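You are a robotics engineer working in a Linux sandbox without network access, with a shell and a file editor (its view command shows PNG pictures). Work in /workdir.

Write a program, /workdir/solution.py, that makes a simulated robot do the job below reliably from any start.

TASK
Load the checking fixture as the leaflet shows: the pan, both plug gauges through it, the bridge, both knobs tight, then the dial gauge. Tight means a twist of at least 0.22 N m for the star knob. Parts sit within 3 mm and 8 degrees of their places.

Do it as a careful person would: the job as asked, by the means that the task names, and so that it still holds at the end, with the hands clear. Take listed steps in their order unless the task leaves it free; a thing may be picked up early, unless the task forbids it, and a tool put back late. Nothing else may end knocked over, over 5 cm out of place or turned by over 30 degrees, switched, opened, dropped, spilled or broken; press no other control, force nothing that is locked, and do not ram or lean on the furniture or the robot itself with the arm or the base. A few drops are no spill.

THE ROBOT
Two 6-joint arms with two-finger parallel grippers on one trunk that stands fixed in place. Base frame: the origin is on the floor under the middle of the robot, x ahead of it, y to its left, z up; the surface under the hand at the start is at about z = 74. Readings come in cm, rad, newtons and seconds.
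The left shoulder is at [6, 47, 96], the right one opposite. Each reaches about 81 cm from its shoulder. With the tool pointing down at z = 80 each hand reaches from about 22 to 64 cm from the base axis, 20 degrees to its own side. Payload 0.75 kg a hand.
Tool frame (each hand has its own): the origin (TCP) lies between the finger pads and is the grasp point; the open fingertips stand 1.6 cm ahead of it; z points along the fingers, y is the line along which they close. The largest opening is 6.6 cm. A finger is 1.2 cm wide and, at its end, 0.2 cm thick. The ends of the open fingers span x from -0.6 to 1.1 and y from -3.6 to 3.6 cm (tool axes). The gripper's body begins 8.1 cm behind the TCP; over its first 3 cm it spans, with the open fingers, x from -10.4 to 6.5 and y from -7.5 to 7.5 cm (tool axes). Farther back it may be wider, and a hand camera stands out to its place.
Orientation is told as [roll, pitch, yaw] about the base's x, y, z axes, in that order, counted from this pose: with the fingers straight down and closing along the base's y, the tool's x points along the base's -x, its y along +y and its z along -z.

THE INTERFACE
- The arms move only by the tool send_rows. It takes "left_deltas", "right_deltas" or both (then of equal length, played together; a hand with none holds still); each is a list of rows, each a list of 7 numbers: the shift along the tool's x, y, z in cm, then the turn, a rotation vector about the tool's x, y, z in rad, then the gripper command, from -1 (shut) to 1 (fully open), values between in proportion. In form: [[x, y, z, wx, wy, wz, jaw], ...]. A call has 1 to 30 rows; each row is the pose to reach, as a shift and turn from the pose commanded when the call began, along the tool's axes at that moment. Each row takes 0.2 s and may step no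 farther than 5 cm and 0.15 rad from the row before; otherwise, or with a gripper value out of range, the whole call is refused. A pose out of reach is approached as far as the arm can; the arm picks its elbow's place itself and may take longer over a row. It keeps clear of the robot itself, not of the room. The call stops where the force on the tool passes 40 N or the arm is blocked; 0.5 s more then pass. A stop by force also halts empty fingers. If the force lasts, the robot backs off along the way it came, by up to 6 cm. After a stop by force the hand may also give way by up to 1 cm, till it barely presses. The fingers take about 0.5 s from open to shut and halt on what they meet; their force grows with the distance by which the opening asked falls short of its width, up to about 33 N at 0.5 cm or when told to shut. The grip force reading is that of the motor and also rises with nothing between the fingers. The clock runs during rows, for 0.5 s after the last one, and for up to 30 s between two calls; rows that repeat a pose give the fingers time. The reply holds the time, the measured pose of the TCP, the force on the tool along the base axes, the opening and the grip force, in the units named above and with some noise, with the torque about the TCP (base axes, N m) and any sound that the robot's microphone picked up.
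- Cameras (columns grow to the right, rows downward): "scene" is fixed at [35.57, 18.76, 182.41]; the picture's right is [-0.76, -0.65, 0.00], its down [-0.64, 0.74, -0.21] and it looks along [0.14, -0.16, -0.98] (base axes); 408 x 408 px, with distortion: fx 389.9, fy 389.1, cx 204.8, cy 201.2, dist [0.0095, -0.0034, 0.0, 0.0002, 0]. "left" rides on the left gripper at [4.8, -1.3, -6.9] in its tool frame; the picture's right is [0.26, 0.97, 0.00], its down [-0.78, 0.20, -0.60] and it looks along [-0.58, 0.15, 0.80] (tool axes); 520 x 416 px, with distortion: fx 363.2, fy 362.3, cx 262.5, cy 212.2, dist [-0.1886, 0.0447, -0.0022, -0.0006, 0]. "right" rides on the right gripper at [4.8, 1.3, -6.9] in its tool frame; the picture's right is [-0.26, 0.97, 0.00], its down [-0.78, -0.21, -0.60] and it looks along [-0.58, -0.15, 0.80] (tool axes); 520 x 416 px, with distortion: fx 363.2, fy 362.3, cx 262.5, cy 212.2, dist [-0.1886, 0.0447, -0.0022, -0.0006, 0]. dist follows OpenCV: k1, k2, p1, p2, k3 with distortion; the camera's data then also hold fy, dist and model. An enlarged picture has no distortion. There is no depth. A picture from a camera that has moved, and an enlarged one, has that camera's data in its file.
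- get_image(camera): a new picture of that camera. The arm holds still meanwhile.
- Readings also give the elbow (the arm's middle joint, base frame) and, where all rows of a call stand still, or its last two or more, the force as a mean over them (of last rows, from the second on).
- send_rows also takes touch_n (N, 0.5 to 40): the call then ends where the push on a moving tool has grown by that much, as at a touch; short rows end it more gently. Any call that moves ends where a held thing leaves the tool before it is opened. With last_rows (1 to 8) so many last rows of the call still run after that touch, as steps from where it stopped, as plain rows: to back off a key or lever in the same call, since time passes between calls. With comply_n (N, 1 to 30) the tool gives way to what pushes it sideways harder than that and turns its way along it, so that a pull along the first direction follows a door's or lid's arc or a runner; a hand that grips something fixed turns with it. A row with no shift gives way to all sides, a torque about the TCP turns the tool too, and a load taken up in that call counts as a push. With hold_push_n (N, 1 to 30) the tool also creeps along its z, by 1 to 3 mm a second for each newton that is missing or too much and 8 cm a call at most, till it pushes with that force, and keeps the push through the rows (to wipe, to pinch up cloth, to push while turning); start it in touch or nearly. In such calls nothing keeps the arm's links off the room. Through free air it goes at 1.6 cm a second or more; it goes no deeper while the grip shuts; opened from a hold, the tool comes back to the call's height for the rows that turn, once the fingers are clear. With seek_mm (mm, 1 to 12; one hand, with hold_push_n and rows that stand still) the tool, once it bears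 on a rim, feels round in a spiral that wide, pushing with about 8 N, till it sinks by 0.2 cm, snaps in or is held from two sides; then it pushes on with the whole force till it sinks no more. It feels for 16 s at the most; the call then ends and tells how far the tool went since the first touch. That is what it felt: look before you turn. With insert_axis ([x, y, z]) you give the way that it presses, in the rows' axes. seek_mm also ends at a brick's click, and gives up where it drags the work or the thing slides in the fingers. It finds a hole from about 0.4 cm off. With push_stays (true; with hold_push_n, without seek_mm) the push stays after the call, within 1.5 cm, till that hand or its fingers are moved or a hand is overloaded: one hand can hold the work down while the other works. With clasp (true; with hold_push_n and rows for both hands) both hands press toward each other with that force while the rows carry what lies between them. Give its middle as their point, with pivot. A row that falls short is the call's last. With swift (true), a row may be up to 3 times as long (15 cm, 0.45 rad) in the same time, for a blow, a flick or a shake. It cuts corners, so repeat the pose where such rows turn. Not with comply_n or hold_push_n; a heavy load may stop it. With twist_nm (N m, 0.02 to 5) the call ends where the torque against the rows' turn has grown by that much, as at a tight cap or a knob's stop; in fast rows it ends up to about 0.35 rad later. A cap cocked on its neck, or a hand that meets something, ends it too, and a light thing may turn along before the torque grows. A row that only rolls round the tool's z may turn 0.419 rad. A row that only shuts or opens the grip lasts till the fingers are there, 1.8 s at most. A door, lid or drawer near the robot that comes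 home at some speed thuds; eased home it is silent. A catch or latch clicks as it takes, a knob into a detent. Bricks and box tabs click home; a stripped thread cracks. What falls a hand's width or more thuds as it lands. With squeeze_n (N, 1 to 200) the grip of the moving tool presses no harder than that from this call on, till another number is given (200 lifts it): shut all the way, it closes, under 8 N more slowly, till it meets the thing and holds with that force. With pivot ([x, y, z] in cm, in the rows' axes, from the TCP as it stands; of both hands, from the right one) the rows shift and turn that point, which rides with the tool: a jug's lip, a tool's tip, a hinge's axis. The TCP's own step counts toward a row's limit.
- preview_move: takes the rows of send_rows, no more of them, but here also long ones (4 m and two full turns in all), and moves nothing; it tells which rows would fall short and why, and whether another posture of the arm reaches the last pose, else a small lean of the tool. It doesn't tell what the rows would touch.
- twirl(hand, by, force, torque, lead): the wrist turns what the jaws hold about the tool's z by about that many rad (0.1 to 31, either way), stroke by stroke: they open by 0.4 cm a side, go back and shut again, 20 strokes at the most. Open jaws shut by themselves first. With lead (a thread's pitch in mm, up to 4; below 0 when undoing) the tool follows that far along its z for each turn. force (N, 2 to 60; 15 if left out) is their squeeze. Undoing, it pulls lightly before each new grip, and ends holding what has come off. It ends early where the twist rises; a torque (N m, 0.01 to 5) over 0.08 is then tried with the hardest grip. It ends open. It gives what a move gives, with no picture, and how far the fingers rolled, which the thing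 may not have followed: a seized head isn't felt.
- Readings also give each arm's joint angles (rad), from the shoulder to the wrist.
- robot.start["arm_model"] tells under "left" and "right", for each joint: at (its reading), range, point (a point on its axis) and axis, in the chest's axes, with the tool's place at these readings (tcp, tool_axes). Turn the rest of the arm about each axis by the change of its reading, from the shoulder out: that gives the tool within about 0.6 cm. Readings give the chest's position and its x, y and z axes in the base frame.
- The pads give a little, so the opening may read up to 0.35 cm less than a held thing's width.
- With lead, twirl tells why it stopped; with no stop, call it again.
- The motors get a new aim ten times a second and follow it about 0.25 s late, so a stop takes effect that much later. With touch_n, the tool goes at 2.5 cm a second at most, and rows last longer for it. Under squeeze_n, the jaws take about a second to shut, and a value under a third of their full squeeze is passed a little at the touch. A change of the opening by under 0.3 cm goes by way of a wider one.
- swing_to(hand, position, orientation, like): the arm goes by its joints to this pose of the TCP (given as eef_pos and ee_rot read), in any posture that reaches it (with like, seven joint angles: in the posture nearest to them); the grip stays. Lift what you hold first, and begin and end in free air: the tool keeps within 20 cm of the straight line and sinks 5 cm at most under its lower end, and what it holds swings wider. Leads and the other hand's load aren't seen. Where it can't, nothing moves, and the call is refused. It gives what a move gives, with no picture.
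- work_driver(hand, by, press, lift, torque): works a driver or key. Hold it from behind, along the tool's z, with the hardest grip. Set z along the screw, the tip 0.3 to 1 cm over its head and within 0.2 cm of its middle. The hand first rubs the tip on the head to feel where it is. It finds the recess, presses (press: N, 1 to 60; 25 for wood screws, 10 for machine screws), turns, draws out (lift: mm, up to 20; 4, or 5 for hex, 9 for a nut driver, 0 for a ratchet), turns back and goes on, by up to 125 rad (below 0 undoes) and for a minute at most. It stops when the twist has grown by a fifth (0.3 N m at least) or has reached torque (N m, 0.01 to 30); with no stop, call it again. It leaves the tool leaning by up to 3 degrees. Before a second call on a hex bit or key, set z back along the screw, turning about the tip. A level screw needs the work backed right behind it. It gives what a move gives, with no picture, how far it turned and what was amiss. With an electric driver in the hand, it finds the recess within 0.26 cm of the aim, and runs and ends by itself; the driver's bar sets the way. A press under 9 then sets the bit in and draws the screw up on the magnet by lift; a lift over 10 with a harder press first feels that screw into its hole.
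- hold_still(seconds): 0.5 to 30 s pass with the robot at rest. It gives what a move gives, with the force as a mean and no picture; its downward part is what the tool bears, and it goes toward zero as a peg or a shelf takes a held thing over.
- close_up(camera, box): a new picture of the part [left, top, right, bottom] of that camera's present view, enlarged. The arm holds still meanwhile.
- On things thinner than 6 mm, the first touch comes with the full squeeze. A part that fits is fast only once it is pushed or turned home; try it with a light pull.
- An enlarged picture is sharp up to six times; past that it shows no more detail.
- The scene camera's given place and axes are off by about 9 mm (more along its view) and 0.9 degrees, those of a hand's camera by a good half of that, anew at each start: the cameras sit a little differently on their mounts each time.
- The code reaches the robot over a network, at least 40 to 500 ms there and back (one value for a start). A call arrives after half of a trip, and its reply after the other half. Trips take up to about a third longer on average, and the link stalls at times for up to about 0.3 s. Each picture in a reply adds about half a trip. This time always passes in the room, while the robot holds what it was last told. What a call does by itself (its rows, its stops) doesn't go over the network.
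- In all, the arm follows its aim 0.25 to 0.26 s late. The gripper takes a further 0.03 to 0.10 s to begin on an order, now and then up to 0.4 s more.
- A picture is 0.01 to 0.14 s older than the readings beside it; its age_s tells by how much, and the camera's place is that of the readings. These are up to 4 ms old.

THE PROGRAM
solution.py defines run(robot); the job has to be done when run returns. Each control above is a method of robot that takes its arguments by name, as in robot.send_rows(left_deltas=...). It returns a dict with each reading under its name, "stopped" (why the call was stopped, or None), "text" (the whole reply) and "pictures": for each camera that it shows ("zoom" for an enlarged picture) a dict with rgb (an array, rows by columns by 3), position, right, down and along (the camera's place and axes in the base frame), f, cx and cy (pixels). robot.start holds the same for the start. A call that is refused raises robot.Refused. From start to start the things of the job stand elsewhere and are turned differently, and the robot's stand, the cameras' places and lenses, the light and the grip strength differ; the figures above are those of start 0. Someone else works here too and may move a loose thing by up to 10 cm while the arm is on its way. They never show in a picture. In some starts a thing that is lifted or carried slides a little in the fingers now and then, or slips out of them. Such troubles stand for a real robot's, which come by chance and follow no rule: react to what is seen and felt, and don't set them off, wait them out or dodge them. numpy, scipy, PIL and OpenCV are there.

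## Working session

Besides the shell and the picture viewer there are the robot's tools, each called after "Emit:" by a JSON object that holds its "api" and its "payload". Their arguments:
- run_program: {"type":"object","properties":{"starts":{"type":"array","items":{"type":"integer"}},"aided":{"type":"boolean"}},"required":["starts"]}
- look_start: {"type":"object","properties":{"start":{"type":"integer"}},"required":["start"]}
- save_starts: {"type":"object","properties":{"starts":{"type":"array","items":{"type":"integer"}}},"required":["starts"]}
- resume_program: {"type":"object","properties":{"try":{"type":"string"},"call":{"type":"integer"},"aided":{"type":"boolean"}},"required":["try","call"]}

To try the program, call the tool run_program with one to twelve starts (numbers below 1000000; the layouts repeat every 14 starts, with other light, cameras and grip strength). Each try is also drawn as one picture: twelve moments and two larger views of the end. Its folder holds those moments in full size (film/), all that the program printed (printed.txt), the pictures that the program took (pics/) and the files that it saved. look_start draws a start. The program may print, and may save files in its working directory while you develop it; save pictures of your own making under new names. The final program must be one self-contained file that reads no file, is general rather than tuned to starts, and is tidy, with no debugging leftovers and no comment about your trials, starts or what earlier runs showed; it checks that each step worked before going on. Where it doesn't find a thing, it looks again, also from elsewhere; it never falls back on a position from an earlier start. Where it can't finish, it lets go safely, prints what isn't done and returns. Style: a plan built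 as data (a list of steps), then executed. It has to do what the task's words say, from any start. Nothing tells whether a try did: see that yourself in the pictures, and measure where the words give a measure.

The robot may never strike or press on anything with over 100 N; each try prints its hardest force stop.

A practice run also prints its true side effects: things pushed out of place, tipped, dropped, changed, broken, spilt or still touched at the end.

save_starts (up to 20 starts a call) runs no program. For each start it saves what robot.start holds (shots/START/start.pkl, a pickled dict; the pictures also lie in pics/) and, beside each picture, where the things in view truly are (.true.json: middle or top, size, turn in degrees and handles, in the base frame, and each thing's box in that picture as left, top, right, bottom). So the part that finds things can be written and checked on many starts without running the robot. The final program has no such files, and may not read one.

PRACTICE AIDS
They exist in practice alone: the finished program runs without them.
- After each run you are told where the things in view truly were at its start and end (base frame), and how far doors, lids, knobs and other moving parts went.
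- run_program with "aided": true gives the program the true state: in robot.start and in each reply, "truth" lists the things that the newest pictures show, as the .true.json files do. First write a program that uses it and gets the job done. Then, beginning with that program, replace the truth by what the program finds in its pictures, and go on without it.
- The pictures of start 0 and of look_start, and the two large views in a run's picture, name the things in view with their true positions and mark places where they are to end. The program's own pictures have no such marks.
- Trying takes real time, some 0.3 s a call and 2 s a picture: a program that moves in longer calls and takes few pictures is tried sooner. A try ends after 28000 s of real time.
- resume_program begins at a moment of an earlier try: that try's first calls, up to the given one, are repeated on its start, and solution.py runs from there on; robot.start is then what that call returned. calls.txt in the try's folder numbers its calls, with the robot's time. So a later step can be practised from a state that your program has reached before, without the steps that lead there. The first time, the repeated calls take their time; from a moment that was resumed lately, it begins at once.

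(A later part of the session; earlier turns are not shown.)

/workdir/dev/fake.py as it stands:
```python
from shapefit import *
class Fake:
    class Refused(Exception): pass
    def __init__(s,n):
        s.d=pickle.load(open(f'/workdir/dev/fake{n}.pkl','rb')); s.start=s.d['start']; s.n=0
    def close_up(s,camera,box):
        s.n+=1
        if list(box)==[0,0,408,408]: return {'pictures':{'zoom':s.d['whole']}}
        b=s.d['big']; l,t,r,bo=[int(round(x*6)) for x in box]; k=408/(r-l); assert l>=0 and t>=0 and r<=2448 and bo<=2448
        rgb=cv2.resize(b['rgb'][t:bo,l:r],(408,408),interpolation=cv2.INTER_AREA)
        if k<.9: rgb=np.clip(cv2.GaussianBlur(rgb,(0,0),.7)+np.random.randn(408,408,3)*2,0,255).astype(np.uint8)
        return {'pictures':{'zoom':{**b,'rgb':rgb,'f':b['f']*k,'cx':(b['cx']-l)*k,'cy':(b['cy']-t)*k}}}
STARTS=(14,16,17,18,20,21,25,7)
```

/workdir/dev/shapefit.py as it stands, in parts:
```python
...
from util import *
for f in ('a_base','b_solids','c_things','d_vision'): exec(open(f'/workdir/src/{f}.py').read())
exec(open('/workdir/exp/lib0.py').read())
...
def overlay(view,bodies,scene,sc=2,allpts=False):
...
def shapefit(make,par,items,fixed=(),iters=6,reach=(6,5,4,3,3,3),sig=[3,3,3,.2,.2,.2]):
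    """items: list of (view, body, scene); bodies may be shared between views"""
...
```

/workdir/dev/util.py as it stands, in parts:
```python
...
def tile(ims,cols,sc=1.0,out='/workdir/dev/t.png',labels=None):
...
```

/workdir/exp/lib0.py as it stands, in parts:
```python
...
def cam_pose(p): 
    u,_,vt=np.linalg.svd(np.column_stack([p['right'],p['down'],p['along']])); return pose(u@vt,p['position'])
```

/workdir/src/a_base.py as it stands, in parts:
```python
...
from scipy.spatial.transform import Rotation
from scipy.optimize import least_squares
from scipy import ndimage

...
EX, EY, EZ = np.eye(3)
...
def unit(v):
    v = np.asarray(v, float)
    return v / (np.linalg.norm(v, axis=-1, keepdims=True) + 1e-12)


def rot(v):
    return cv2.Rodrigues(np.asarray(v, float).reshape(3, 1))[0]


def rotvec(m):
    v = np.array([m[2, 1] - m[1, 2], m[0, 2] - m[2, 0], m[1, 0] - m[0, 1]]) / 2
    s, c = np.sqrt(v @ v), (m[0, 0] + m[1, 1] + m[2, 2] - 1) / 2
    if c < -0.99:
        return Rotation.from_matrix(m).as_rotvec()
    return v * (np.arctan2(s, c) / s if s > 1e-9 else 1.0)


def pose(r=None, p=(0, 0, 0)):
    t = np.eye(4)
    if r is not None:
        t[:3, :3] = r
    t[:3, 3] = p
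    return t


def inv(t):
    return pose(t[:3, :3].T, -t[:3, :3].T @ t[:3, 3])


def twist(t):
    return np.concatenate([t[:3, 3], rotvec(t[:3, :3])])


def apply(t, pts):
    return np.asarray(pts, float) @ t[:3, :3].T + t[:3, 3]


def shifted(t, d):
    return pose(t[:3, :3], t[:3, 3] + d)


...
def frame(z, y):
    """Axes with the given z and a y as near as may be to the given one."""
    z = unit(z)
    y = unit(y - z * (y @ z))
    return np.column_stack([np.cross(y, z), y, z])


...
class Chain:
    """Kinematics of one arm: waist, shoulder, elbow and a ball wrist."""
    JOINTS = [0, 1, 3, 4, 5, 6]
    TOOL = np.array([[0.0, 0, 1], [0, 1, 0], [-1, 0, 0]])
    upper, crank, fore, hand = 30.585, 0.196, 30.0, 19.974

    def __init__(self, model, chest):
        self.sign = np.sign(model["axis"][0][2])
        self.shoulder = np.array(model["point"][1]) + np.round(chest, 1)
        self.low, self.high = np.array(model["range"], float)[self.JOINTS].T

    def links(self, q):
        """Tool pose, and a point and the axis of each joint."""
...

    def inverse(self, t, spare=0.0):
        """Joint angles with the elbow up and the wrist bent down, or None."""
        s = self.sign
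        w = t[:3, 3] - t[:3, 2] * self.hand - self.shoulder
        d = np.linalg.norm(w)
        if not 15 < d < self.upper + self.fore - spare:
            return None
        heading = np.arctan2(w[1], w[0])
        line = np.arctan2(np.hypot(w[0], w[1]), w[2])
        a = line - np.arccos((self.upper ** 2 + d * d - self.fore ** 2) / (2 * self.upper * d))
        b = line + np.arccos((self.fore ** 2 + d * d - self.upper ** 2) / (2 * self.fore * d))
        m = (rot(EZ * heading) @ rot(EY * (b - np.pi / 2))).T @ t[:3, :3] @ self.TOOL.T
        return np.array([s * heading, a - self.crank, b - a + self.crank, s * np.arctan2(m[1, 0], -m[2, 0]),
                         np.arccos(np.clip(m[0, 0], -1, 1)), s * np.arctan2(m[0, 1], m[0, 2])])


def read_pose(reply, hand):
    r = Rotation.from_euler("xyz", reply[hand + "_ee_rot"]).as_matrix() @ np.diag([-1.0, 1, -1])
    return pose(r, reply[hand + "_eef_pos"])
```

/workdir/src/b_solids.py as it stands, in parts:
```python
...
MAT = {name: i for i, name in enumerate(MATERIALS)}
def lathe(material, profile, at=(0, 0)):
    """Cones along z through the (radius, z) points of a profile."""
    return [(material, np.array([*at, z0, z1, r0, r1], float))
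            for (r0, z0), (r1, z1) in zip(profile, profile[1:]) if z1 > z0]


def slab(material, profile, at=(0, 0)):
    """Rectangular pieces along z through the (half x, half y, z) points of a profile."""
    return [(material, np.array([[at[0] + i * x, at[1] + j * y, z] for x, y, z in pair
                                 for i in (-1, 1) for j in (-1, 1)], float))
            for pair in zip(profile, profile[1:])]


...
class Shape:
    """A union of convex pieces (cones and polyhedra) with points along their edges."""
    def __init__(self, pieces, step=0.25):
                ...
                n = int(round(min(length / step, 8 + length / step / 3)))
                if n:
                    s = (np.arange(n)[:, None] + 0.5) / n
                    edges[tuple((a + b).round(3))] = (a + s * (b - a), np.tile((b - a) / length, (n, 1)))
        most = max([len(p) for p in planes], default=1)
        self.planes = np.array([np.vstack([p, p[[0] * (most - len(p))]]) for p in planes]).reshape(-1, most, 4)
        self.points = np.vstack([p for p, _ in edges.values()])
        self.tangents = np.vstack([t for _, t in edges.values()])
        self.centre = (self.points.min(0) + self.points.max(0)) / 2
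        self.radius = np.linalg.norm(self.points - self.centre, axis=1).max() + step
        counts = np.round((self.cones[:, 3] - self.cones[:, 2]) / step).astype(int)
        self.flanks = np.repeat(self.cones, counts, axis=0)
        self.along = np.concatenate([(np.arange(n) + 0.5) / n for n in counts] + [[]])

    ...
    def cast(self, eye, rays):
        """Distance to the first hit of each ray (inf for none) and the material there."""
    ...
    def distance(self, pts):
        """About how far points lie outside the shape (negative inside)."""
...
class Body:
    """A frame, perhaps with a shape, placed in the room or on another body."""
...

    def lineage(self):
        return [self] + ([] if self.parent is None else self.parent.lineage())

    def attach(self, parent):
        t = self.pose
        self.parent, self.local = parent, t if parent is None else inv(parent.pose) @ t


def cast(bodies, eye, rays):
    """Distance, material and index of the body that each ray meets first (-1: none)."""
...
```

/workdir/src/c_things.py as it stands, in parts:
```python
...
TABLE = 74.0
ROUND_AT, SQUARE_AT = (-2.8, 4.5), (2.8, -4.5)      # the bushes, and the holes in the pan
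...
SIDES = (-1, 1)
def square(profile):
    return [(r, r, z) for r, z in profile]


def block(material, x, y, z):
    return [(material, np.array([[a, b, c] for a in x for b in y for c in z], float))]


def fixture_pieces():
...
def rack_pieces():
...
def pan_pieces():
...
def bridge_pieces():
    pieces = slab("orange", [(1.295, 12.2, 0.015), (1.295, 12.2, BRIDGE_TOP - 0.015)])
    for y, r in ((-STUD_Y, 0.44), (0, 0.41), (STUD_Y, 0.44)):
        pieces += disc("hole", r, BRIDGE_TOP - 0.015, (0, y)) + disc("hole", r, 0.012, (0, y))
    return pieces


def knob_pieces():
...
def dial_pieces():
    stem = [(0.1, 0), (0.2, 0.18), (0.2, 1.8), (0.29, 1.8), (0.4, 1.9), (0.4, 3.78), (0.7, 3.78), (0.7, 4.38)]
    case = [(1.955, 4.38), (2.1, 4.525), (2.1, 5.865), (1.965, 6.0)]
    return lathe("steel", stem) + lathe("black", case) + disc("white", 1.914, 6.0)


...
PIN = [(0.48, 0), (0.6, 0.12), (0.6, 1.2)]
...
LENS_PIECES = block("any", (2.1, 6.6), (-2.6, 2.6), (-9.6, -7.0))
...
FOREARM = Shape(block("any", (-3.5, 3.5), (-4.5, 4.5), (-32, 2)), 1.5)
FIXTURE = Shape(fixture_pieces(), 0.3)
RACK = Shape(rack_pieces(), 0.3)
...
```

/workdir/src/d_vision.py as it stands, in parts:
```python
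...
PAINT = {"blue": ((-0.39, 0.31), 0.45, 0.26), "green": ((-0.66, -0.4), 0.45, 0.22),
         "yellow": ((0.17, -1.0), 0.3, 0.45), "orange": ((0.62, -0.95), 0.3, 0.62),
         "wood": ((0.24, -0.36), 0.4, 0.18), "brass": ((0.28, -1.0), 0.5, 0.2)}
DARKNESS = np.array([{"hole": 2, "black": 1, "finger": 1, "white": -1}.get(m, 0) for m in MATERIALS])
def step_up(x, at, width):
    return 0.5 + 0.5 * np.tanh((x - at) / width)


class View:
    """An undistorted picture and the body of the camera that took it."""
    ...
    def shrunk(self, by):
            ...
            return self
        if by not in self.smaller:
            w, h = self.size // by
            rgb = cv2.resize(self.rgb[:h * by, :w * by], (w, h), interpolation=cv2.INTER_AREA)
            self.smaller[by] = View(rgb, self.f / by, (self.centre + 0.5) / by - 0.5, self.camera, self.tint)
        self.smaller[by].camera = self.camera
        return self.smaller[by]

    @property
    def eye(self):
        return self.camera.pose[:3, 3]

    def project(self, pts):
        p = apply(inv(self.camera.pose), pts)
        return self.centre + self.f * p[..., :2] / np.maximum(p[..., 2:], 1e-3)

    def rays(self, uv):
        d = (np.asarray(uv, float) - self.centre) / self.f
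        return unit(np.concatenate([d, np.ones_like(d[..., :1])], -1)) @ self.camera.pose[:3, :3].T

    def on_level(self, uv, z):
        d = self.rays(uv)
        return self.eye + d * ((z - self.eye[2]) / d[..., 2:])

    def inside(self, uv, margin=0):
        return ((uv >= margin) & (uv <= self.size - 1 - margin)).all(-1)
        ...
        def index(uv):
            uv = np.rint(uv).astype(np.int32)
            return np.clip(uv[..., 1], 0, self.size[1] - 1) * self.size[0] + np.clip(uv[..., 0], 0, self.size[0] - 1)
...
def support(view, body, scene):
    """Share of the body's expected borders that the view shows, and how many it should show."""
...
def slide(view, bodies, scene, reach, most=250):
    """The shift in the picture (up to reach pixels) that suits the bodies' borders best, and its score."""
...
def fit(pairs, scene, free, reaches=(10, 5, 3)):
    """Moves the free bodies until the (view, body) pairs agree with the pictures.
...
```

View /workdir/dev/t.png

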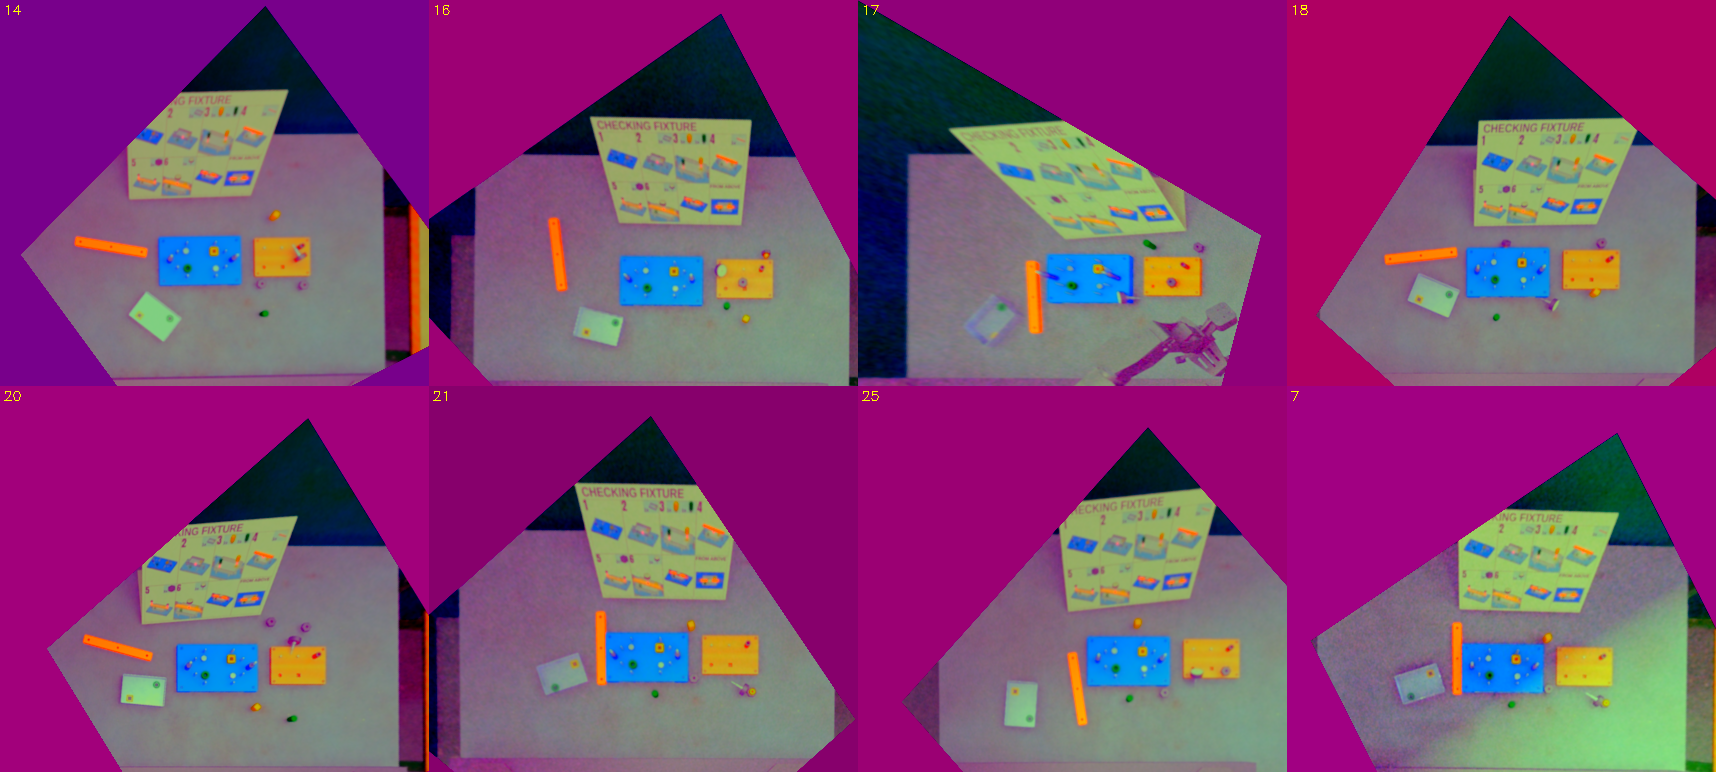

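```bash
cd /workdir && export OMP_NUM_THREADS=1 && python3 - <<'E'
p='src/a_base.py'; s=open(p).read()
a=s.index('    def inverse(self, t, spare'); b=s.index('def read_pose')
s=s[:a]+'''    def stretch(self, t):
        """From the shoulder to the wrist, for one tool pose or many."""
        return t[..., :3, 3] - t[..., :3, 2] * self.hand - self.shoulder

    def inverse(self, t):
        """Joint angles with the elbow up and the wrist bent down; a wrist out of reach is drawn in."""
        w = self.stretch(t)
        d = np.clip(np.linalg.norm(w, axis=-1), 12.0, self.longest)
        heading, line = np.arctan2(w[..., 1], w[..., 0]), np.arccos(np.clip(w[..., 2] / d, -1, 1))
        a = line - np.arccos((self.upper ** 2 + d * d - self.fore ** 2) / (2 * self.upper * d))
        b = line + np.arccos((self.fore ** 2 + d * d - self.upper ** 2) / (2 * self.fore * d))
        x = np.stack([np.sin(b) * np.cos(heading), np.sin(b) * np.sin(heading), np.cos(b)], -1)
        y = np.stack([-np.sin(heading), np.cos(heading), 0 * b], -1)
        m = np.stack([x, y, np.cross(x, y)], -2) @ t[..., :3, :3] @ self.TOOL.T
        return np.stack([self.sign * heading, a - self.crank, b - a + self.crank,
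                         self.sign * np.arctan2(m[..., 1, 0], -m[..., 2, 0]), np.arccos(np.clip(m[..., 0, 0], -1, 1)),
                         self.sign * np.arctan2(m[..., 0, 1], m[..., 0, 2])], -1)


'''+s[b:]
s=s.replace("upper, crank, fore, hand = 30.585, 0.196, 30.0, 19.974","upper, crank, fore, hand, longest = 30.585, 0.196, 30.0, 19.974, 60.15")
s=s.replace("from scipy.optimize import least_squares\n","")
s+='''

def camera_pose(picture):
    u, _, vt = np.linalg.svd(np.column_stack([picture["right"], picture["down"], picture["along"]]))
    return pose(u @ vt, picture["position"])
'''
open(p,'w').write(s)

p='src/b_solids.py'; s=open(p).read()
s=s.replace('''        self.centre = (self.points.min(0) + self.points.max(0)) / 2
''','''        self.centre, self.half = (self.points.min(0) + self.points.max(0)) / 2, np.ptp(self.points, axis=0) / 2
''')
s=s.replace('''    def lineage(self):''','''    @property
    def middle(self):
        return apply(self.pose, self.shape.centre)

    @property
    def lowest(self):
        t = self.pose
        return (self.shape.points @ t[2, :3]).min() + t[2, 3]

    def lineage(self):''')
s+='''

def room_between(movers, obstacles, most=3.0):
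    """The least distance between two sets of bodies, or most if it is more."""
    placed = [(b.shape, b.pose, b.middle) for b in obstacles]
    for mover in movers:
        t, middle = mover.pose, mover.middle
        for shape, other, other_middle in placed:
            if np.linalg.norm(middle - other_middle) - mover.shape.radius - shape.radius > most:
                continue
            relative = inv(other) @ t
            for solid, pts in ((shape, apply(relative, mover.shape.points)), (mover.shape, apply(inv(relative), shape.points))):
                pts = pts[(np.abs(pts - solid.centre) - solid.half).max(1) < max(most, 0)]
                if len(pts):
                    most = min(most, solid.distance(pts).min())
    return most
'''
open(p,'w').write(s)

p='src/c_things.py'; s=open(p).read()
a=s.index('FIXTURE = Shape(')
s=s[:a]+'''LENS = Shape(LENS_PIECES, 1.0)
STAND = Shape(block("any", (-20, 19.5), (-66, 66), (TABLE, TABLE + 10)), 3.0)


def spins(count, span=2 * np.pi):
    return np.array([pose(rot(EZ * a)) for a in np.arange(count) * span / count])


def tilted(degrees):
    return pose(rot(EY * np.radians(degrees)))


def attitudes(tilts, count, span=2 * np.pi):
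    """A part's axis at these tilts, pointing in count ways (fewer where it is steep)."""
    return [s @ tilted(tilt) for tilt in tilts for s in spins(max(1, round(count * np.sin(np.radians(tilt)))), span)]


class Kind:
    """A sort of thing: its shape, and what it takes to find it.

    cues are (paint, the point of the thing that it marks, its size); tries are the attitudes to search;
    grain is how many pixels to the cm that search needs, and leeway how far from its cue the thing may be."""

    def __init__(self, name, shape, cues, tries, grain, leeway, flat=False):
        self.name, self.shape, self.cues, self.tries = name, shape, cues, tries
        self.grain, self.leeway, self.flat = grain, leeway, flat


FIXTURE = Kind("fixture", Shape(fixture_pieces(), 0.3), [("blue", (0, 0, 2), 7.0)], spins(60), 1.5, 4.0, True)
RACK = Kind("rack", Shape(rack_pieces(), 0.3), [("wood", (0, 0, 1.6), 5.0)], spins(48), 1.8, 4.0, True)
LEAFLET = Kind("leaflet", Shape([("white", np.array([[x, 21.0 * i, z] for x, z in ((0, 0), (13.0, 26.6), (22.0, 0)) for i in SIDES]))], 0.6),
               [("print", (6.5, 0, 13.3), 12.0)], pose(rot(-EZ * 0.5)) @ spins(12, 1.09), 1.0, 16.0, True)
PAN = Kind("pan", Shape(pan_pieces(), 0.25), [("green", (*ROUND_AT, 0.2), 1.0), ("yellow", (*SQUARE_AT, 0.2), 1.0)], spins(72), 2.5, 1.2, True)
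BRIDGE = Kind("bridge", Shape(bridge_pieces(), 0.2), [("orange", (0, 0, 0.6), 7.0)], spins(45, np.pi), 2.5, 4.0, True)
ROUND_PLUG = Kind("round plug gauge", Shape(lathe("steel", PIN) + lathe("green", [(0.83, 1.2), (0.892, 1.27), (0.892, 4.3), (0.8, 4.4)]), 0.2),
                  [("green", (0, 0, 2.8), 0.8)], attitudes((0, 45, 90, 135, 180), 16), 7.0, 0.9)
SQUARE_PLUG = Kind("square plug gauge", Shape(slab("steel", square(PIN)) + slab("yellow", square([(0.824, 1.2), (0.824, 4.33), (0.76, 4.4)])), 0.2),
                   [("yellow", (0, 0, 2.8), 0.8)], attitudes((45, 90, 135), 16) + [s @ tilted(t) for t in (0, 180) for s in spins(5, np.pi / 2)], 7.0, 0.9)
KNOB = Kind("star knob", Shape(knob_pieces(), 0.2), [("odd", (0, 0, 1.4), 1.0)], attitudes((0, 45, 90, 135, 180), 12), 7.0, 1.5)
DIAL = Kind("dial gauge", Shape(dial_pieces(), 0.2), [("odd", (0, 0, 5.0), 1.0)], attitudes((0, 22, 45, 67, 90, 180), 16), 5.5, 2.0)
'''
open(p,'w').write(s)

p='src/d_vision.py'; s=open(p).read()
s=s.replace('''    @property
    def eye(self):''','''    def scale(self, point):
        """Pixels to the cm at a point."""
        return self.f / np.linalg.norm(point - self.eye)

    def at_grain(self, grain, point):
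        return self.shrunk(max(1, round(self.scale(point) / grain)))

    def pixels(self):
        return np.stack(np.meshgrid(np.arange(self.size[0]), np.arange(self.size[1])), -1)

    @property
    def eye(self):''')
open(p,'w').write(s)
E
cat > src/e_find.py <<'E'


# ---------------------------------------------------------------- finding things
class Thing(Body):
    def __init__(self, kind, local=None):
        super().__init__(kind.shape, local)
        self.kind = kind


def sink(body, eye, supports):
    """Moves a body along the line of sight to where it lies on the table or on one of the supports."""
    way = unit(body.middle - eye)
    body.local = shifted(body.local, way * (TABLE - body.lowest) / way[2])
    for _ in range(40):
        if room_between([body], supports, 0.0) > -0.1:
            break
        body.local = shifted(body.local, way * 0.2 / way[2])


def agreement(views, body, scene):
    """Share of a body's borders that the views show; what is mostly hidden counts for less."""
    shares, counts = np.array([support(view, body, scene) for view in views]).T
    return float(shares @ counts / (counts.sum() + 8))


def refine(thing, views, scene, levels=(1, 2.2, 7), level_ground=False):
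    """Fits a thing to views from coarse to fine. One view alone leaves its distance as it is."""
    for level in levels:
        middle = thing.middle
        if level_ground:
            handle, slack = Body(None, pose(p=middle)), (3, 3, 1e-3, 1e-4, 1e-4, 0.2)
        else:
            handle = Body(None, pose(frame(middle - views[0].eye, EX + 0.3 * EY), middle))
            slack = (1, 1, 1 if len(views) > 1 else 0.05, 0.3, 0.3, 0.3)
        thing.attach(handle)
        fit([(v.at_grain(thing.kind.grain * level, middle), thing) for v in views], scene, {handle: slack}, (5, 3))
        thing.attach(None)


def search(kind, views, scene, uv, anchor, best=4):
    """The likeliest pose of a thing whose anchor point shows near a pixel of the first view, and its score."""
    view, thing = views[0], Thing(kind)
    coarse = view.at_grain(kind.grain, view.on_level(uv, TABLE))
    supports = [b for b in scene if isinstance(b, Thing) and b.kind.flat and not kind.flat]
    tried = []
    for attitude in kind.tries:
        thing.local = attitude
        arm = apply(attitude, anchor)
        spot = view.on_level(uv, TABLE + arm[2] - thing.lowest)
        thing.local = shifted(attitude, spot - arm)
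        shift, score = slide(coarse, [thing], [], int(np.ceil(kind.leeway * coarse.scale(spot))), 120)
        tried.append((score, shifted(attitude, coarse.on_level(coarse.project(spot) + shift, spot[2]) - arm)))
    fitted = []
    for _, thing.local in sorted(tried, key=lambda t: -t[0])[:best]:
        sink(thing, view.eye, supports)
        refine(thing, views, scene, level_ground=kind.flat and len(views) == 1)
        if len(views) == 1:
            sink(thing, view.eye, supports)
        fitted.append((agreement(views, thing, scene), thing.local))
    return max(fitted, key=lambda t: t[0])


def cue_map(view, cue):
    """How much each pixel looks like a cue: a paint, print on paper, or anything odd on a plain ground."""
    if cue in PAINT:
        return view.like[MAT[cue]]
    edges = np.hypot(cv2.Sobel(view.light, -1, 1, 0), cv2.Sobel(view.light, -1, 0, 1)) / 4
    edges = np.clip(edges - 2 * np.median(edges), 0, 0.3) / 0.3
    width = int(5 * view.scale(view.on_level(view.centre, TABLE))) | 1
    ground = cv2.morphologyEx(cv2.GaussianBlur(view.light, (0, 0), 2), cv2.MORPH_CLOSE, np.ones((width, width)))
    if cue == "print":
        return edges * step_up(ground, np.median(view.light) + 0.2, 0.1) * (np.abs(view.chroma).max(2) < 0.25)
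    return (edges + np.clip(ground - view.light - 0.15, 0, 0.6) / 0.6) / 2


def unexplained(view, scene, cue):
    """Where a view may show a loose thing: over the table, and not where known bodies account for the cue."""
    small = view.at_grain(3.0, view.on_level(view.centre, TABLE))
    uv = small.pixels()
    rays = small.rays(uv)
    _, material, which = (x.reshape(uv.shape[:2]) for x in cast(scene, small.eye, rays.reshape(-1, 3)))
    ground = np.array([getattr(b, "kind", None) in (FIXTURE, RACK, PAN, BRIDGE) for b in scene] + [True])
    blocked = ~ground[which]
    if cue in PAINT:
        blocked |= material == MAT[cue]
    else:
        key = material + 20 * which
        blocked |= (DARKNESS[material] > 0) | (ndimage.maximum_filter(key, 2) != ndimage.minimum_filter(key, 2))
    blocked = ndimage.maximum_filter(blocked, 3)
    x, y, _ = np.moveaxis(small.on_level(uv, TABLE + 1), -1, 0)
    blocked |= (rays[..., 2] > -0.2) | (x < 22) | (x > (140 if cue == "print" else 85)) | (np.abs(y) > 66)
    return cv2.resize(np.float32(~blocked), tuple(int(n) for n in view.size))


def clues(view, scene, cue, size, most):
    """The pixels where a cue is strongest, best first."""
    radius = size * view.scale(view.on_level(view.centre, TABLE))
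    by = max(1, int(radius / 3))
    strength = np.float32(cue_map(view, cue) * unexplained(view, scene, cue))
    strength = cv2.GaussianBlur(cv2.blur(strength, (by, by))[by // 2::by, by // 2::by], (0, 0), radius / by,
                                borderType=cv2.BORDER_CONSTANT)
    v, u = np.nonzero((strength == ndimage.maximum_filter(strength, 7)) & (strength > 0.03))
    order = np.argsort(-strength[v, u])[:most]
    return np.column_stack([u, v])[order] * by + by // 2, strength[v, u][order]
E
sed -i "s/for f in ('a_base','b_solids','c_things','d_vision'): exec(open(f'\/workdir\/src\/{f}.py').read())/for f in sorted(glob.glob('\/workdir\/src\/*.py')): exec(compile(open(f).read(),f,'exec'))/" dev/shapefit.py
cat > dev/t_find.py <<'E'
from fake import *
import time
ims=[]
for s in STARTS:
    R=Fake(s); p=R.d['whole']; cam=Body(None,cam_pose(p))
    v=View(p['rgb'],p['f'],(p['cx']-.5,p['cy']-.5),cam)
    P=v.on_level(v.pixels(),TABLE); m=(abs(P[...,0]-45)<22)&(abs(P[...,1])<50); tint=np.median(v.chroma[m],0)
    v=View(p['rgb'],p['f'],(p['cx']-.5,p['cy']-.5),cam,tint)
    scene=[]; out=[]
    for k in (FIXTURE,LEAFLET,RACK):
        t=time.time(); cue,anchor,size=k.cues[0]
        uv,st=clues(v,scene,cue,size,2)
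        res=[search(k,[v],scene,u,anchor) for u in uv]; sc,T=max(res,key=lambda r:r[0])
        scene.append(Thing(k,T)); out.append(f'{k.name} {st.round(2)} {[round(r[0],2) for r in res]} {T[:2,3].round(1)} {np.degrees(rotvec(T[:3,:3])[2]):.0f} {time.time()-t:.1f}s')
    print(s,' | '.join(out))
    ims.append(overlay(v,scene,scene,1))
tile(ims,4,1.1,labels=STARTS)
E
cd dev && python3 t_find.py
```

```text
14 fixture [0.64] [0.53] [58.6  5.4] 1 1.5s | leaflet [0.2  0.06] [0.65, 0.22] [81.   8.8] 2 0.4s | rack [0.67 0.26] [0.56, 0.16] [ 59.9 -22.9] 1 0.7s
16 fixture [0.62] [0.52] [51.5 -6.4] -0 1.3s | leaflet [0.22 0.05] [0.64, 0.11] [ 71.7 -13. ] -1 0.4s | rack [0.69 0.26] [0.53, 0.16] [ 52.3 -35.2] -1 0.6s
17 fixture [0.58] [0.52] [52.1 -7.3] -0 1.3s | leaflet [0.16] [0.53] [ 68.  -18.9] 4 0.3s | rack [0.79 0.21] [0.59, 0.25] [ 52.9 -35.8] -0 0.7s
18 fixture [0.64] [0.55] [54.4 -1.9] -0 1.7s | leaflet [0.23 0.04] [0.55, 0.15] [ 71.3 -11.6] 1 1.0s | rack [0.72 0.27] [0.56, 0.14] [ 55.4 -30.8] -0 1.7s
20 fixture [0.63] [0.48] [51.  -0.4] 0 3.0s | leaflet [0.22] [0.49] [69.3  4.2] 8 0.8s | rack [0.67 0.26] [0.55, 0.17] [ 51.9 -28.4] 0 1.9s
21 fixture [0.63] [0.53] [54.7 -1.3] 0 2.7s | leaflet [0.22] [0.6] [75.7 -7.3] -1 0.6s | rack [0.77 0.22] [0.64, 0.19] [ 55.6 -30.1] -0 1.5s
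25 fixture [0.62] [0.51] [ 53.5 -19.3] -0 2.4s | leaflet [0.22 0.05] [0.63, 0.31] [ 73.5 -19.4] 6 0.5s | rack [0.65 0.24] [0.5, 0.19] [ 54.4 -48.1] 0 1.0s
7 fixture [0.64] [0.58] [51.1 -0.1] -1 1.6s | leaflet [0.19] [0.62] [71.5 -6.2] -1 0.3s | rack [0.7  0.25] [0.54, 0.18] [ 51.7 -28.4] -1 1.2s
```

View /workdir/dev/t.png

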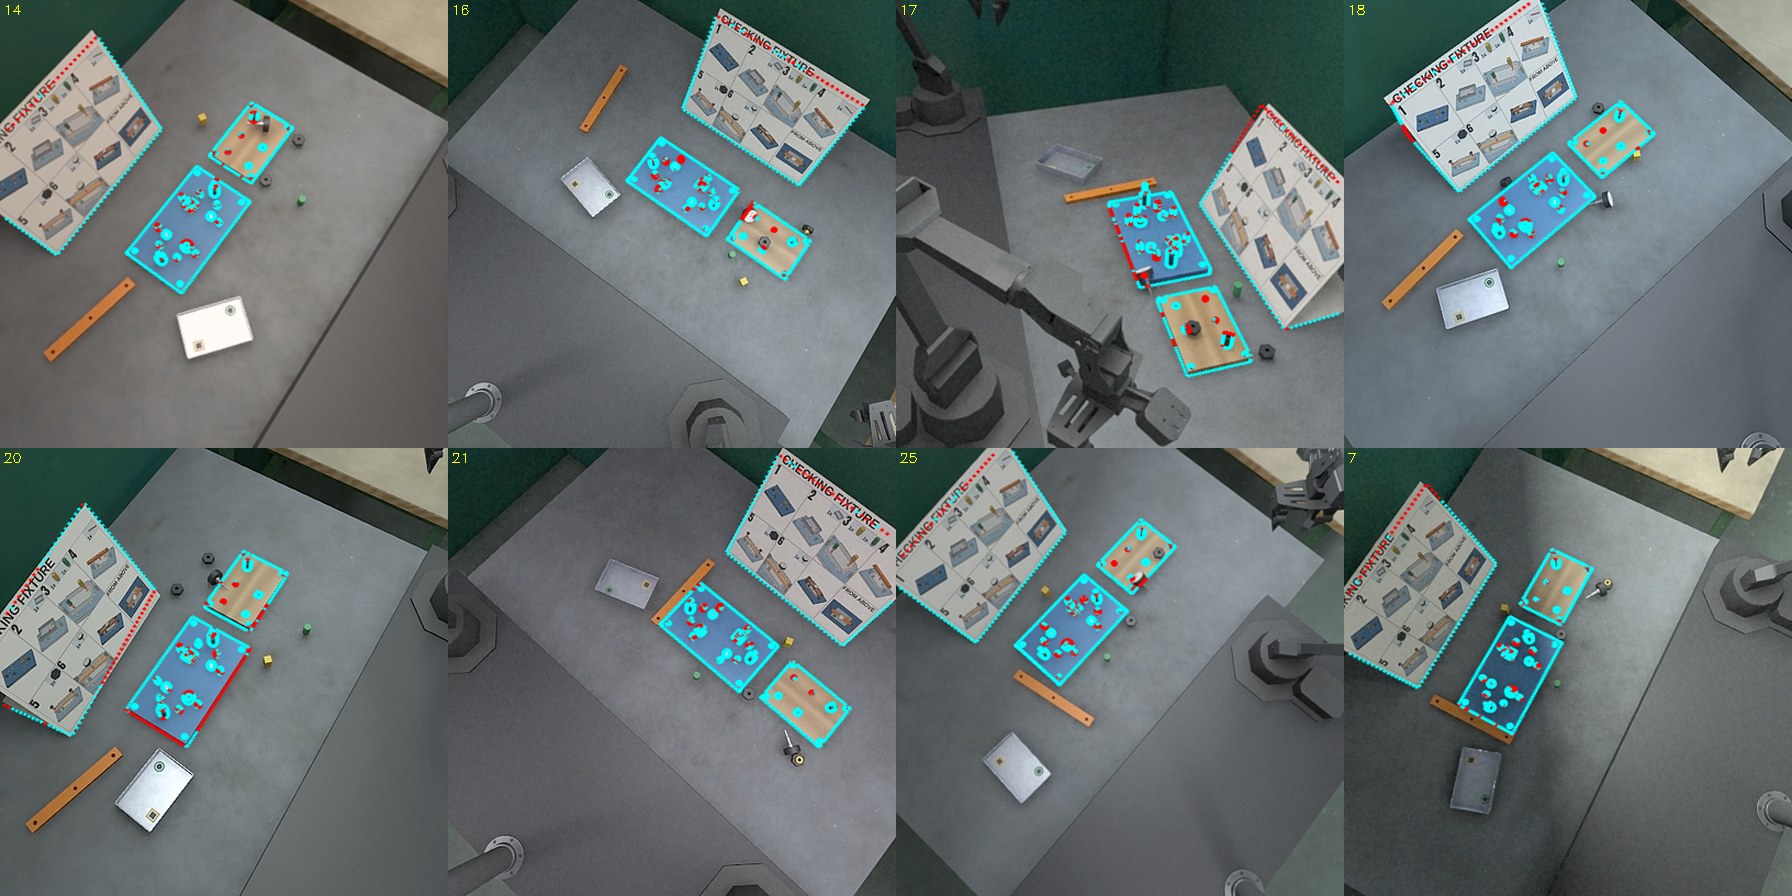

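```bash
cd /workdir/dev && export OMP_NUM_THREADS=1 && cat > t_leaf.py <<'E'
from fake import *
items=[]
for s in STARTS:
    R=Fake(s); p=R.d['whole']; cam=Body(None,cam_pose(p))
    v=View(p['rgb'],p['f'],(p['cx']-.5,p['cy']-.5),cam)
    P=v.on_level(v.pixels(),TABLE); m=(abs(P[...,0]-45)<22)&(abs(P[...,1])<50); tint=np.median(v.chroma[m],0)
    v=View(p['rgb'],p['f'],(p['cx']-.5,p['cy']-.5),cam,tint)
    scene=[]
    for k in (FIXTURE,LEAFLET):
        cue,anchor,size=k.cues[0]
        uv,st=clues(v,scene,cue,size,1)
        sc,T=search(k,[v],scene,uv[0],anchor); scene.append(Thing(k,T))
        if k is FIXTURE:
            b=R.d['big']; V=View(cv2.resize(b['rgb'],(1224,1224),interpolation=cv2.INTER_AREA),b['f']/2,(b['cx']/2-.5,b['cy']/2-.5),cam,tint)
            c0=cam.local.copy(); fit([(V,scene[0])],scene,{cam:(1,1,2,.016,.016,.001)},(8,5,3,3)); print(s,twist(inv(c0)@cam.local),support(V,scene[0],scene))
    items.append((v,scene[1],[]))
def make(p): return Shape([("white", np.array([[x, p['w'] * i, z] for x, z in ((0, 0), (p['d'], p['h']), (p['b'], 0)) for i in SIDES]))], 0.6)
par=dict(w=21,d=11.5,h=28.,b=22.)
for k in range(2): shapefit(make,par,items,reach=(14,10,8,6,4,3),sig=[3,3,.001,1e-4,1e-4,.2])
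tile([overlay(v,[b],[],1) for v,b,_ in items],4,.8,labels=STARTS)
E
python3 t_leaf.py
```

```text
14 [-1.238  0.025  0.44   0.001  0.011  0.001] (0.5476405435458749, 705)
16 [-0.236 -0.33   0.828 -0.002  0.003  0.   ] (0.5896331681870883, 704)
17 [-0.149 -0.364 -0.038 -0.003  0.001 -0.   ] (0.6270802622791026, 704)
18 [-0.832 -1.761  0.873 -0.015  0.007  0.   ] (0.6044384020198245, 703)
20 [ 0.624  0.408 -1.468  0.004 -0.004 -0.001] (0.55122563721784, 726)
21 [ 1.169 -1.121  0.854 -0.01  -0.009 -0.001] (0.623102668935411, 708)
25 [-1.387 -0.061  0.761  0.001  0.011 -0.   ] (0.5885995864011497, 704)
7 [-0.223 -0.232 -0.592 -0.002  0.003 -0.001] (0.6433288639815186, 679)
support 0.782 w=21.111(±0.01) d=13.743(±0.04) h=24.305(±0.05) b=20.809(±0.10)
support 0.788 w=21.123(±0.01) d=13.799(±0.04) h=24.206(±0.05) b=19.807(±0.10)
```

View /workdir/dev/t.png

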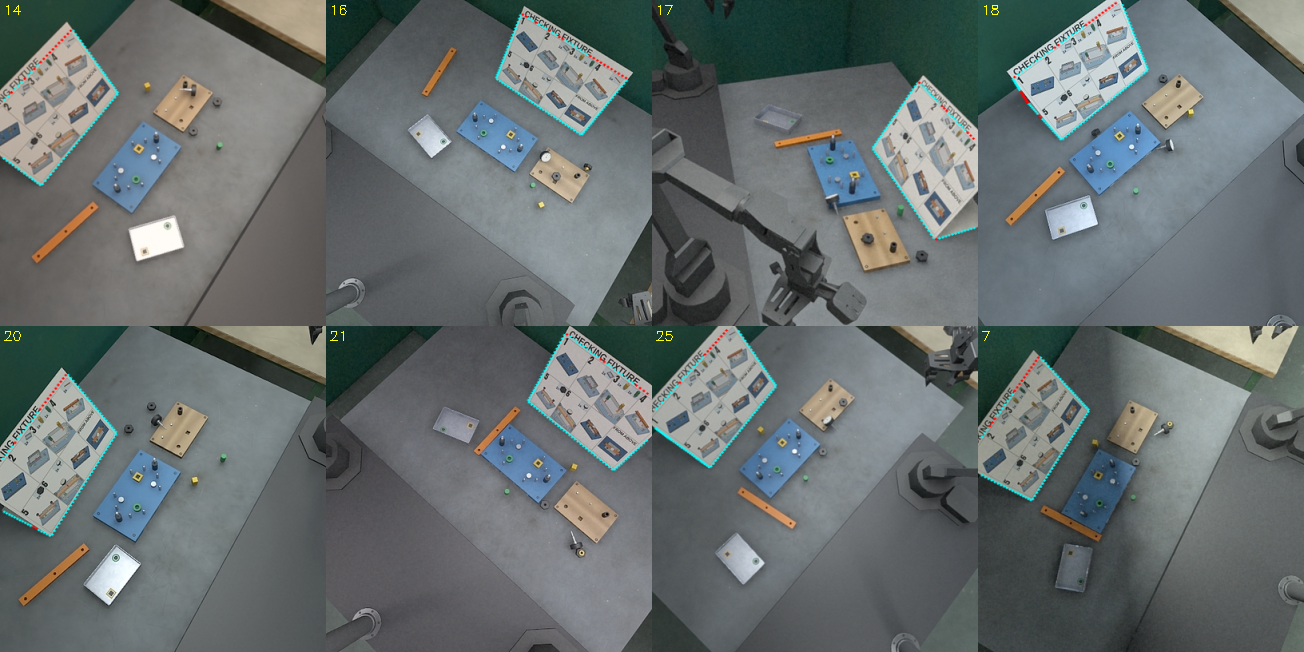

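```bash
cd /workdir && export OMP_NUM_THREADS=1 && sed -i 's/\[x, 21.0 \* i, z\] for x, z in ((0, 0), (13.0, 26.6), (22.0, 0))/[x, 21.1 * i, z] for x, z in ((0, 0), (15.3, 26.6), (20.5, 0))/; s/("print", (6.5, 0, 13.3)/("print", (7.6, 0, 13.3)/' src/c_things.py && cd dev && cat > t_find.py <<'E'
from fake import *
import time,json
ims=[];labs=[]
for s in ([int(a) for a in sys.argv[1:]] or STARTS):
    R=Fake(s); p=R.d['whole']; cam=Body(None,cam_pose(p))
    def mk(p): return View(p['rgb'],p['f'],(p['cx']-.5,p['cy']-.5),cam,tint)
    tint=(0,0); v=mk(p)
    m=(np.abs(v.chroma).max(2)<.25); tint=np.median(v.chroma[m],0); v=mk(p)
    def zoom(pt,span):
        h=int(max(34,span*v.scale(pt)/2)); c=np.clip(v.project(pt),h,408-h).astype(int)
        return mk(R.close_up('scene',[*(c-h),*(c+h)])['pictures']['zoom'])
    scene=[]; out=[]
    for k in (FIXTURE,LEAFLET,RACK,BRIDGE,PAN,ROUND_PLUG,SQUARE_PLUG,DIAL,KNOB,KNOB):
        t=time.time(); res=[]
        for cue,anchor,size in k.cues:
            uv,st=clues(v,scene,cue,size,8 if cue=='odd' else 1 if size>3 else 3)
            for u,x in zip(uv,st):
                pt=v.on_level(u,TABLE+1); z=v if k is LEAFLET else zoom(pt,2*(k.shape.radius+np.linalg.norm(k.shape.centre-anchor)+k.leeway))
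                res.append((*search(k,[z],scene,z.project(pt),anchor),z,x))
        if not res: print(s,k.name,'none'); continue
        sc,T,z,_=max(res,key=lambda r:r[0])
        scene.append(Thing(k,T))
        if k is FIXTURE: fit([(z,scene[0])],scene,{cam:(1,1,2,.016,.016,.016)},(8,5,3,3))
        if k not in (FIXTURE,LEAFLET,RACK):
            print(s,k.name[:6],' '.join(f'{r[3]:.2f}:{r[0]:.2f}' for r in res),scene[-1].middle.round(1),f'tilt {np.degrees(np.arccos(T[2,2])):.0f} {time.time()-t:.0f}s')
        if not k.flat:
            im=overlay(z,[scene[-1]],scene,1); c=np.clip(z.project(scene[-1].middle),90,318).astype(int); ims.append(im[c[1]-90:c[1]+90,c[0]-90:c[0]+90]); labs.append(f'{s} {sc:.2f}')
tile(ims,10,1,labels=labs)
E
python3 t_find.py
```

```text
14 bridge 0.14:0.56 [63.5 36.  74.6] tilt 0 1s
14 pan 0.97:0.43 0.89:0.33 0.55:0.09 0.52:0.06 [ 82.6 -66.2  75.4] tilt 0 5s
14 round  0.93:0.17 0.93:0.47 0.89:0.18 [ 83.8 -58.8  75.2] tilt 99 2s
14 square 0.67:0.68 0.04:0.42 0.03:0.20 [ 73.4 -19.5  76.2] tilt 1 2s
14 dial g 0.63:0.43 0.54:0.11 0.49:0.11 0.49:0.11 0.46:0.22 0.46:0.11 0.42:0.16 0.41:0.14 [ 60.9 -26.8  77.7] tilt 90 8s
14 star k 0.54:0.68 0.49:0.35 0.49:0.45 0.46:0.67 0.46:0.37 0.42:0.67 0.41:0.26 0.41:0.18 [ 50.2 -30.3  75. ] tilt 1 10s
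14 star k 0.49:0.35 0.49:0.45 0.46:0.67 0.46:0.37 0.42:0.67 0.41:0.26 0.41:0.18 0.39:0.21 [ 68.1 -58.6  75.9] tilt 129 8s
16 bridge 0.13:0.81 [60.7 29.4 74.6] tilt 0 0s
16 pan 0.91:0.31 0.89:0.41 0.53:0.13 0.42:0.10 0.17:0.15 0.06:0.14 [75.3 63.4 75.4] tilt 0 4s
16 round  0.93:0.39 0.90:0.29 0.88:0.06 [77.6 58.6 75.1] tilt 97 1s
16 square 0.56:0.68 0.24:0.30 0.08:0.09 [ 38.2 -35.2  76.2] tilt 0 1s
16 dial g 0.56:0.19 0.45:0.17 0.43:0.30 0.31:0.21 0.30:0.68 0.27:0.14 0.25:0.07 0.25:0.21 [ 55.4 -25.3  76.1] tilt 47 3s
16 star k 0.56:0.66 0.45:0.62 0.43:0.26 0.31:0.31 0.27:0.67 0.25:0.64 0.25:0.18 0.23:0.31 [28.7 11.5 75.7] tilt 90 4s
16 star k 0.56:0.66 0.45:0.62 0.43:0.26 0.31:0.31 0.25:0.18 0.23:0.31 0.18:0.64 0.17:0.28 [ 60.6 -42.3  75.7] tilt 90 4s
17 bridge 0.10:0.82 [45.8 12.5 74.6] tilt 0 0s
17 pan 0.91:0.49 0.84:0.26 0.83:0.27 0.10:0.08 0.09:0.17 0.08:0.07 [25.6 62.6 75.4] tilt 0 4s
17 round  0.91:0.30 0.88:0.25 0.87:0.23 [27.1 57.5 75.1] tilt 75 1s
17 square 0.12:0.06 0.11:0.05 0.10:0.07 [47.   9.9 76.7] tilt 104 1s
17 dial g 0.74:0.20 0.68:0.25 0.66:0.16 0.62:0.28 0.62:0.18 0.62:0.22 0.61:0.20 0.61:0.13 [ 28.1 -35.8  75.5] tilt 62 3s
17 star k 0.74:0.69 0.68:0.24 0.66:0.67 0.62:0.31 0.61:0.41 0.61:0.53 0.59:0.21 0.58:0.30 [ 24.3 -26.7  75.5] tilt 60 4s
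17 star k 0.68:0.24 0.66:0.67 0.62:0.31 0.61:0.41 0.61:0.53 0.59:0.21 0.58:0.30 0.56:0.72 [ 27.8 -30.9  75.5] tilt 60 4s
18 bridge 0.14:0.83 [60.4 27.9 74.6] tilt 0 0s
18 pan 0.50:0.10 0.07:0.71 0.57:0.19 0.04:0.10 0.03:0.07 [46.4 23.5 75.4] tilt 0 3s
18 round  0.66:0.67 [39.   2.2 76.2] tilt 23 0s
18 square 0.72:0.63 0.04:0.04 0.04:0.14 [ 47.  -31.   76.2] tilt 0 1s
18 dial g 0.64:0.72 0.59:0.14 0.58:0.19 0.23:0.30 0.14:0.26 0.13:0.10 0.11:0.14 0.11:0.18 [ 44.3 -15.7  75.3] tilt 66 3s
18 star k 0.59:0.72 0.58:0.70 0.23:0.70 0.16:0.18 0.14:0.16 0.13:0.20 0.11:0.17 0.11:0.32 [64.1 -1.3 75.3] tilt 45 4s
18 star k 0.58:0.70 0.23:0.70 0.16:0.18 0.14:0.16 0.13:0.20 0.11:0.17 0.11:0.32 0.10:0.19 [ 64.3 -34.   75. ] tilt 0 6s
20 bridge 0.14:0.72 [58.1 34.4 74.6] tilt 0 0s
20 pan 0.55:0.08 0.36:0.32 0.33:0.39 0.51:0.11 0.03:0.08 [ 78.3 -72.6  75.4] tilt 0 3s
20 round  0.70:0.74 0.44:0.38 0.41:0.50 [ 33.2 -25.9  76.2] tilt 2 1s
20 square 0.66:0.61 0.04:0.08 [ 37.1 -13.3  76.2] tilt 0 0s
20 dial g 0.70:0.62 0.60:0.21 0.59:0.21 0.49:0.18 0.44:0.24 0.38:0.36 0.37:0.18 0.35:0.17 [ 58.5 -26.5  76.1] tilt 91 3s
20 star k 0.60:0.46 0.59:0.63 0.49:0.29 0.44:0.21 0.38:0.68 0.37:0.51 0.35:0.69 0.30:0.43 [ 70.1 -64.8  75.9] tilt 131 4s
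20 star k 0.60:0.46 0.59:0.63 0.49:0.29 0.44:0.21 0.38:0.68 0.37:0.51 0.30:0.43 0.30:0.16 [43.  33.9 75.6] tilt 92 4s
21 bridge 0.10:0.66 [57.9 14.5 74.6] tilt 0 1s
21 pan 0.65:0.43 0.53:0.09 0.14:0.62 0.56:0.13 0.17:0.12 0.04:0.19 [48.6 27.2 75.4] tilt 0 5s
21 round  0.75:0.24 0.69:0.49 0.09:0.09 [41.9 -4.3 76.2] tilt 1 1s
21 square 0.71:0.66 0.23:0.22 0.05:0.11 [ 64.9 -16.2  76.2] tilt 1 1s
21 dial g 0.69:0.31 0.34:0.17 0.32:0.34 0.27:0.20 0.22:0.56 0.18:0.28 0.17:0.10 0.17:0.10 [ 42.1 -67.9  77.2] tilt 117 4s
21 star k 0.69:0.48 0.34:0.61 0.32:0.53 0.27:0.38 0.18:0.43 0.17:0.32 0.17:0.33 0.17:0.32 [ 47.7 -17.4  75.1] tilt 5 6s
21 star k 0.69:0.48 0.32:0.53 0.27:0.38 0.18:0.43 0.17:0.32 0.17:0.33 0.17:0.32 0.17:0.65 [ 32.3 -66.3  75.9] tilt 117 5s
25 bridge 0.09:0.71 [44.2 -1.8 74.6] tilt 0 0s
25 pan 0.50:0.08 0.11:0.17 0.10:0.21 0.52:0.13 [49.9 50.9 75.4] tilt 0 3s
25 round  0.66:0.64 0.11:0.01 0.09:0.01 [ 40.3 -19.3  76.2] tilt 1 1s
25 square 0.68:0.62 [ 65.6 -22.1  76.2] tilt 1 0s
25 dial g 0.44:0.16 0.43:0.17 0.40:0.22 0.39:0.64 0.32:0.20 0.26:0.12 0.25:0.14 0.22:0.11 [ 47.  -42.1  76.1] tilt 47 4s
25 star k 0.44:0.56 0.43:0.23 0.40:0.43 0.32:0.32 0.26:0.35 0.25:0.34 0.22:0.66 0.22:0.66 [40.  23.4 75.9] tilt 105 5s
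25 star k 0.44:0.56 0.43:0.23 0.40:0.43 0.32:0.32 0.26:0.35 0.25:0.34 0.22:0.63 0.22:0.29 [43.9 11.  75.7] tilt 81 5s
7 bridge 0.12:0.83 [54.5 15.6 74.6] tilt 0 1s
7 pan 0.52:0.16 0.40:0.39 0.40:0.41 0.54:0.15 0.16:0.15 [ 73.9 -72.6  75.4] tilt 0 4s
7 round  0.68:0.55 0.49:0.58 0.49:0.34 [ 74.5 -65.6  74.9] tilt 90 1s
7 square 0.70:0.79 0.23:0.27 0.04:0.37 [ 61.  -15.2  76.2] tilt 0 1s
7 dial g 0.66:0.52 0.38:0.20 0.36:0.18 0.35:0.27 0.34:0.25 0.33:0.34 0.33:0.25 0.33:0.40 [ 40.8 -31.2  76.1] tilt 90 4s
7 star k 0.38:0.68 0.36:0.44 0.35:0.32 0.34:0.68 0.33:0.79 0.33:0.36 0.33:0.50 0.32:0.35 [57.9 65.  75.9] tilt 117 5s
7 star k 0.38:0.68 0.36:0.44 0.35:0.32 0.34:0.68 0.33:0.36 0.33:0.50 0.32:0.35 0.30:0.67 [49.7 35.4 75.9] tilt 105 5s
```

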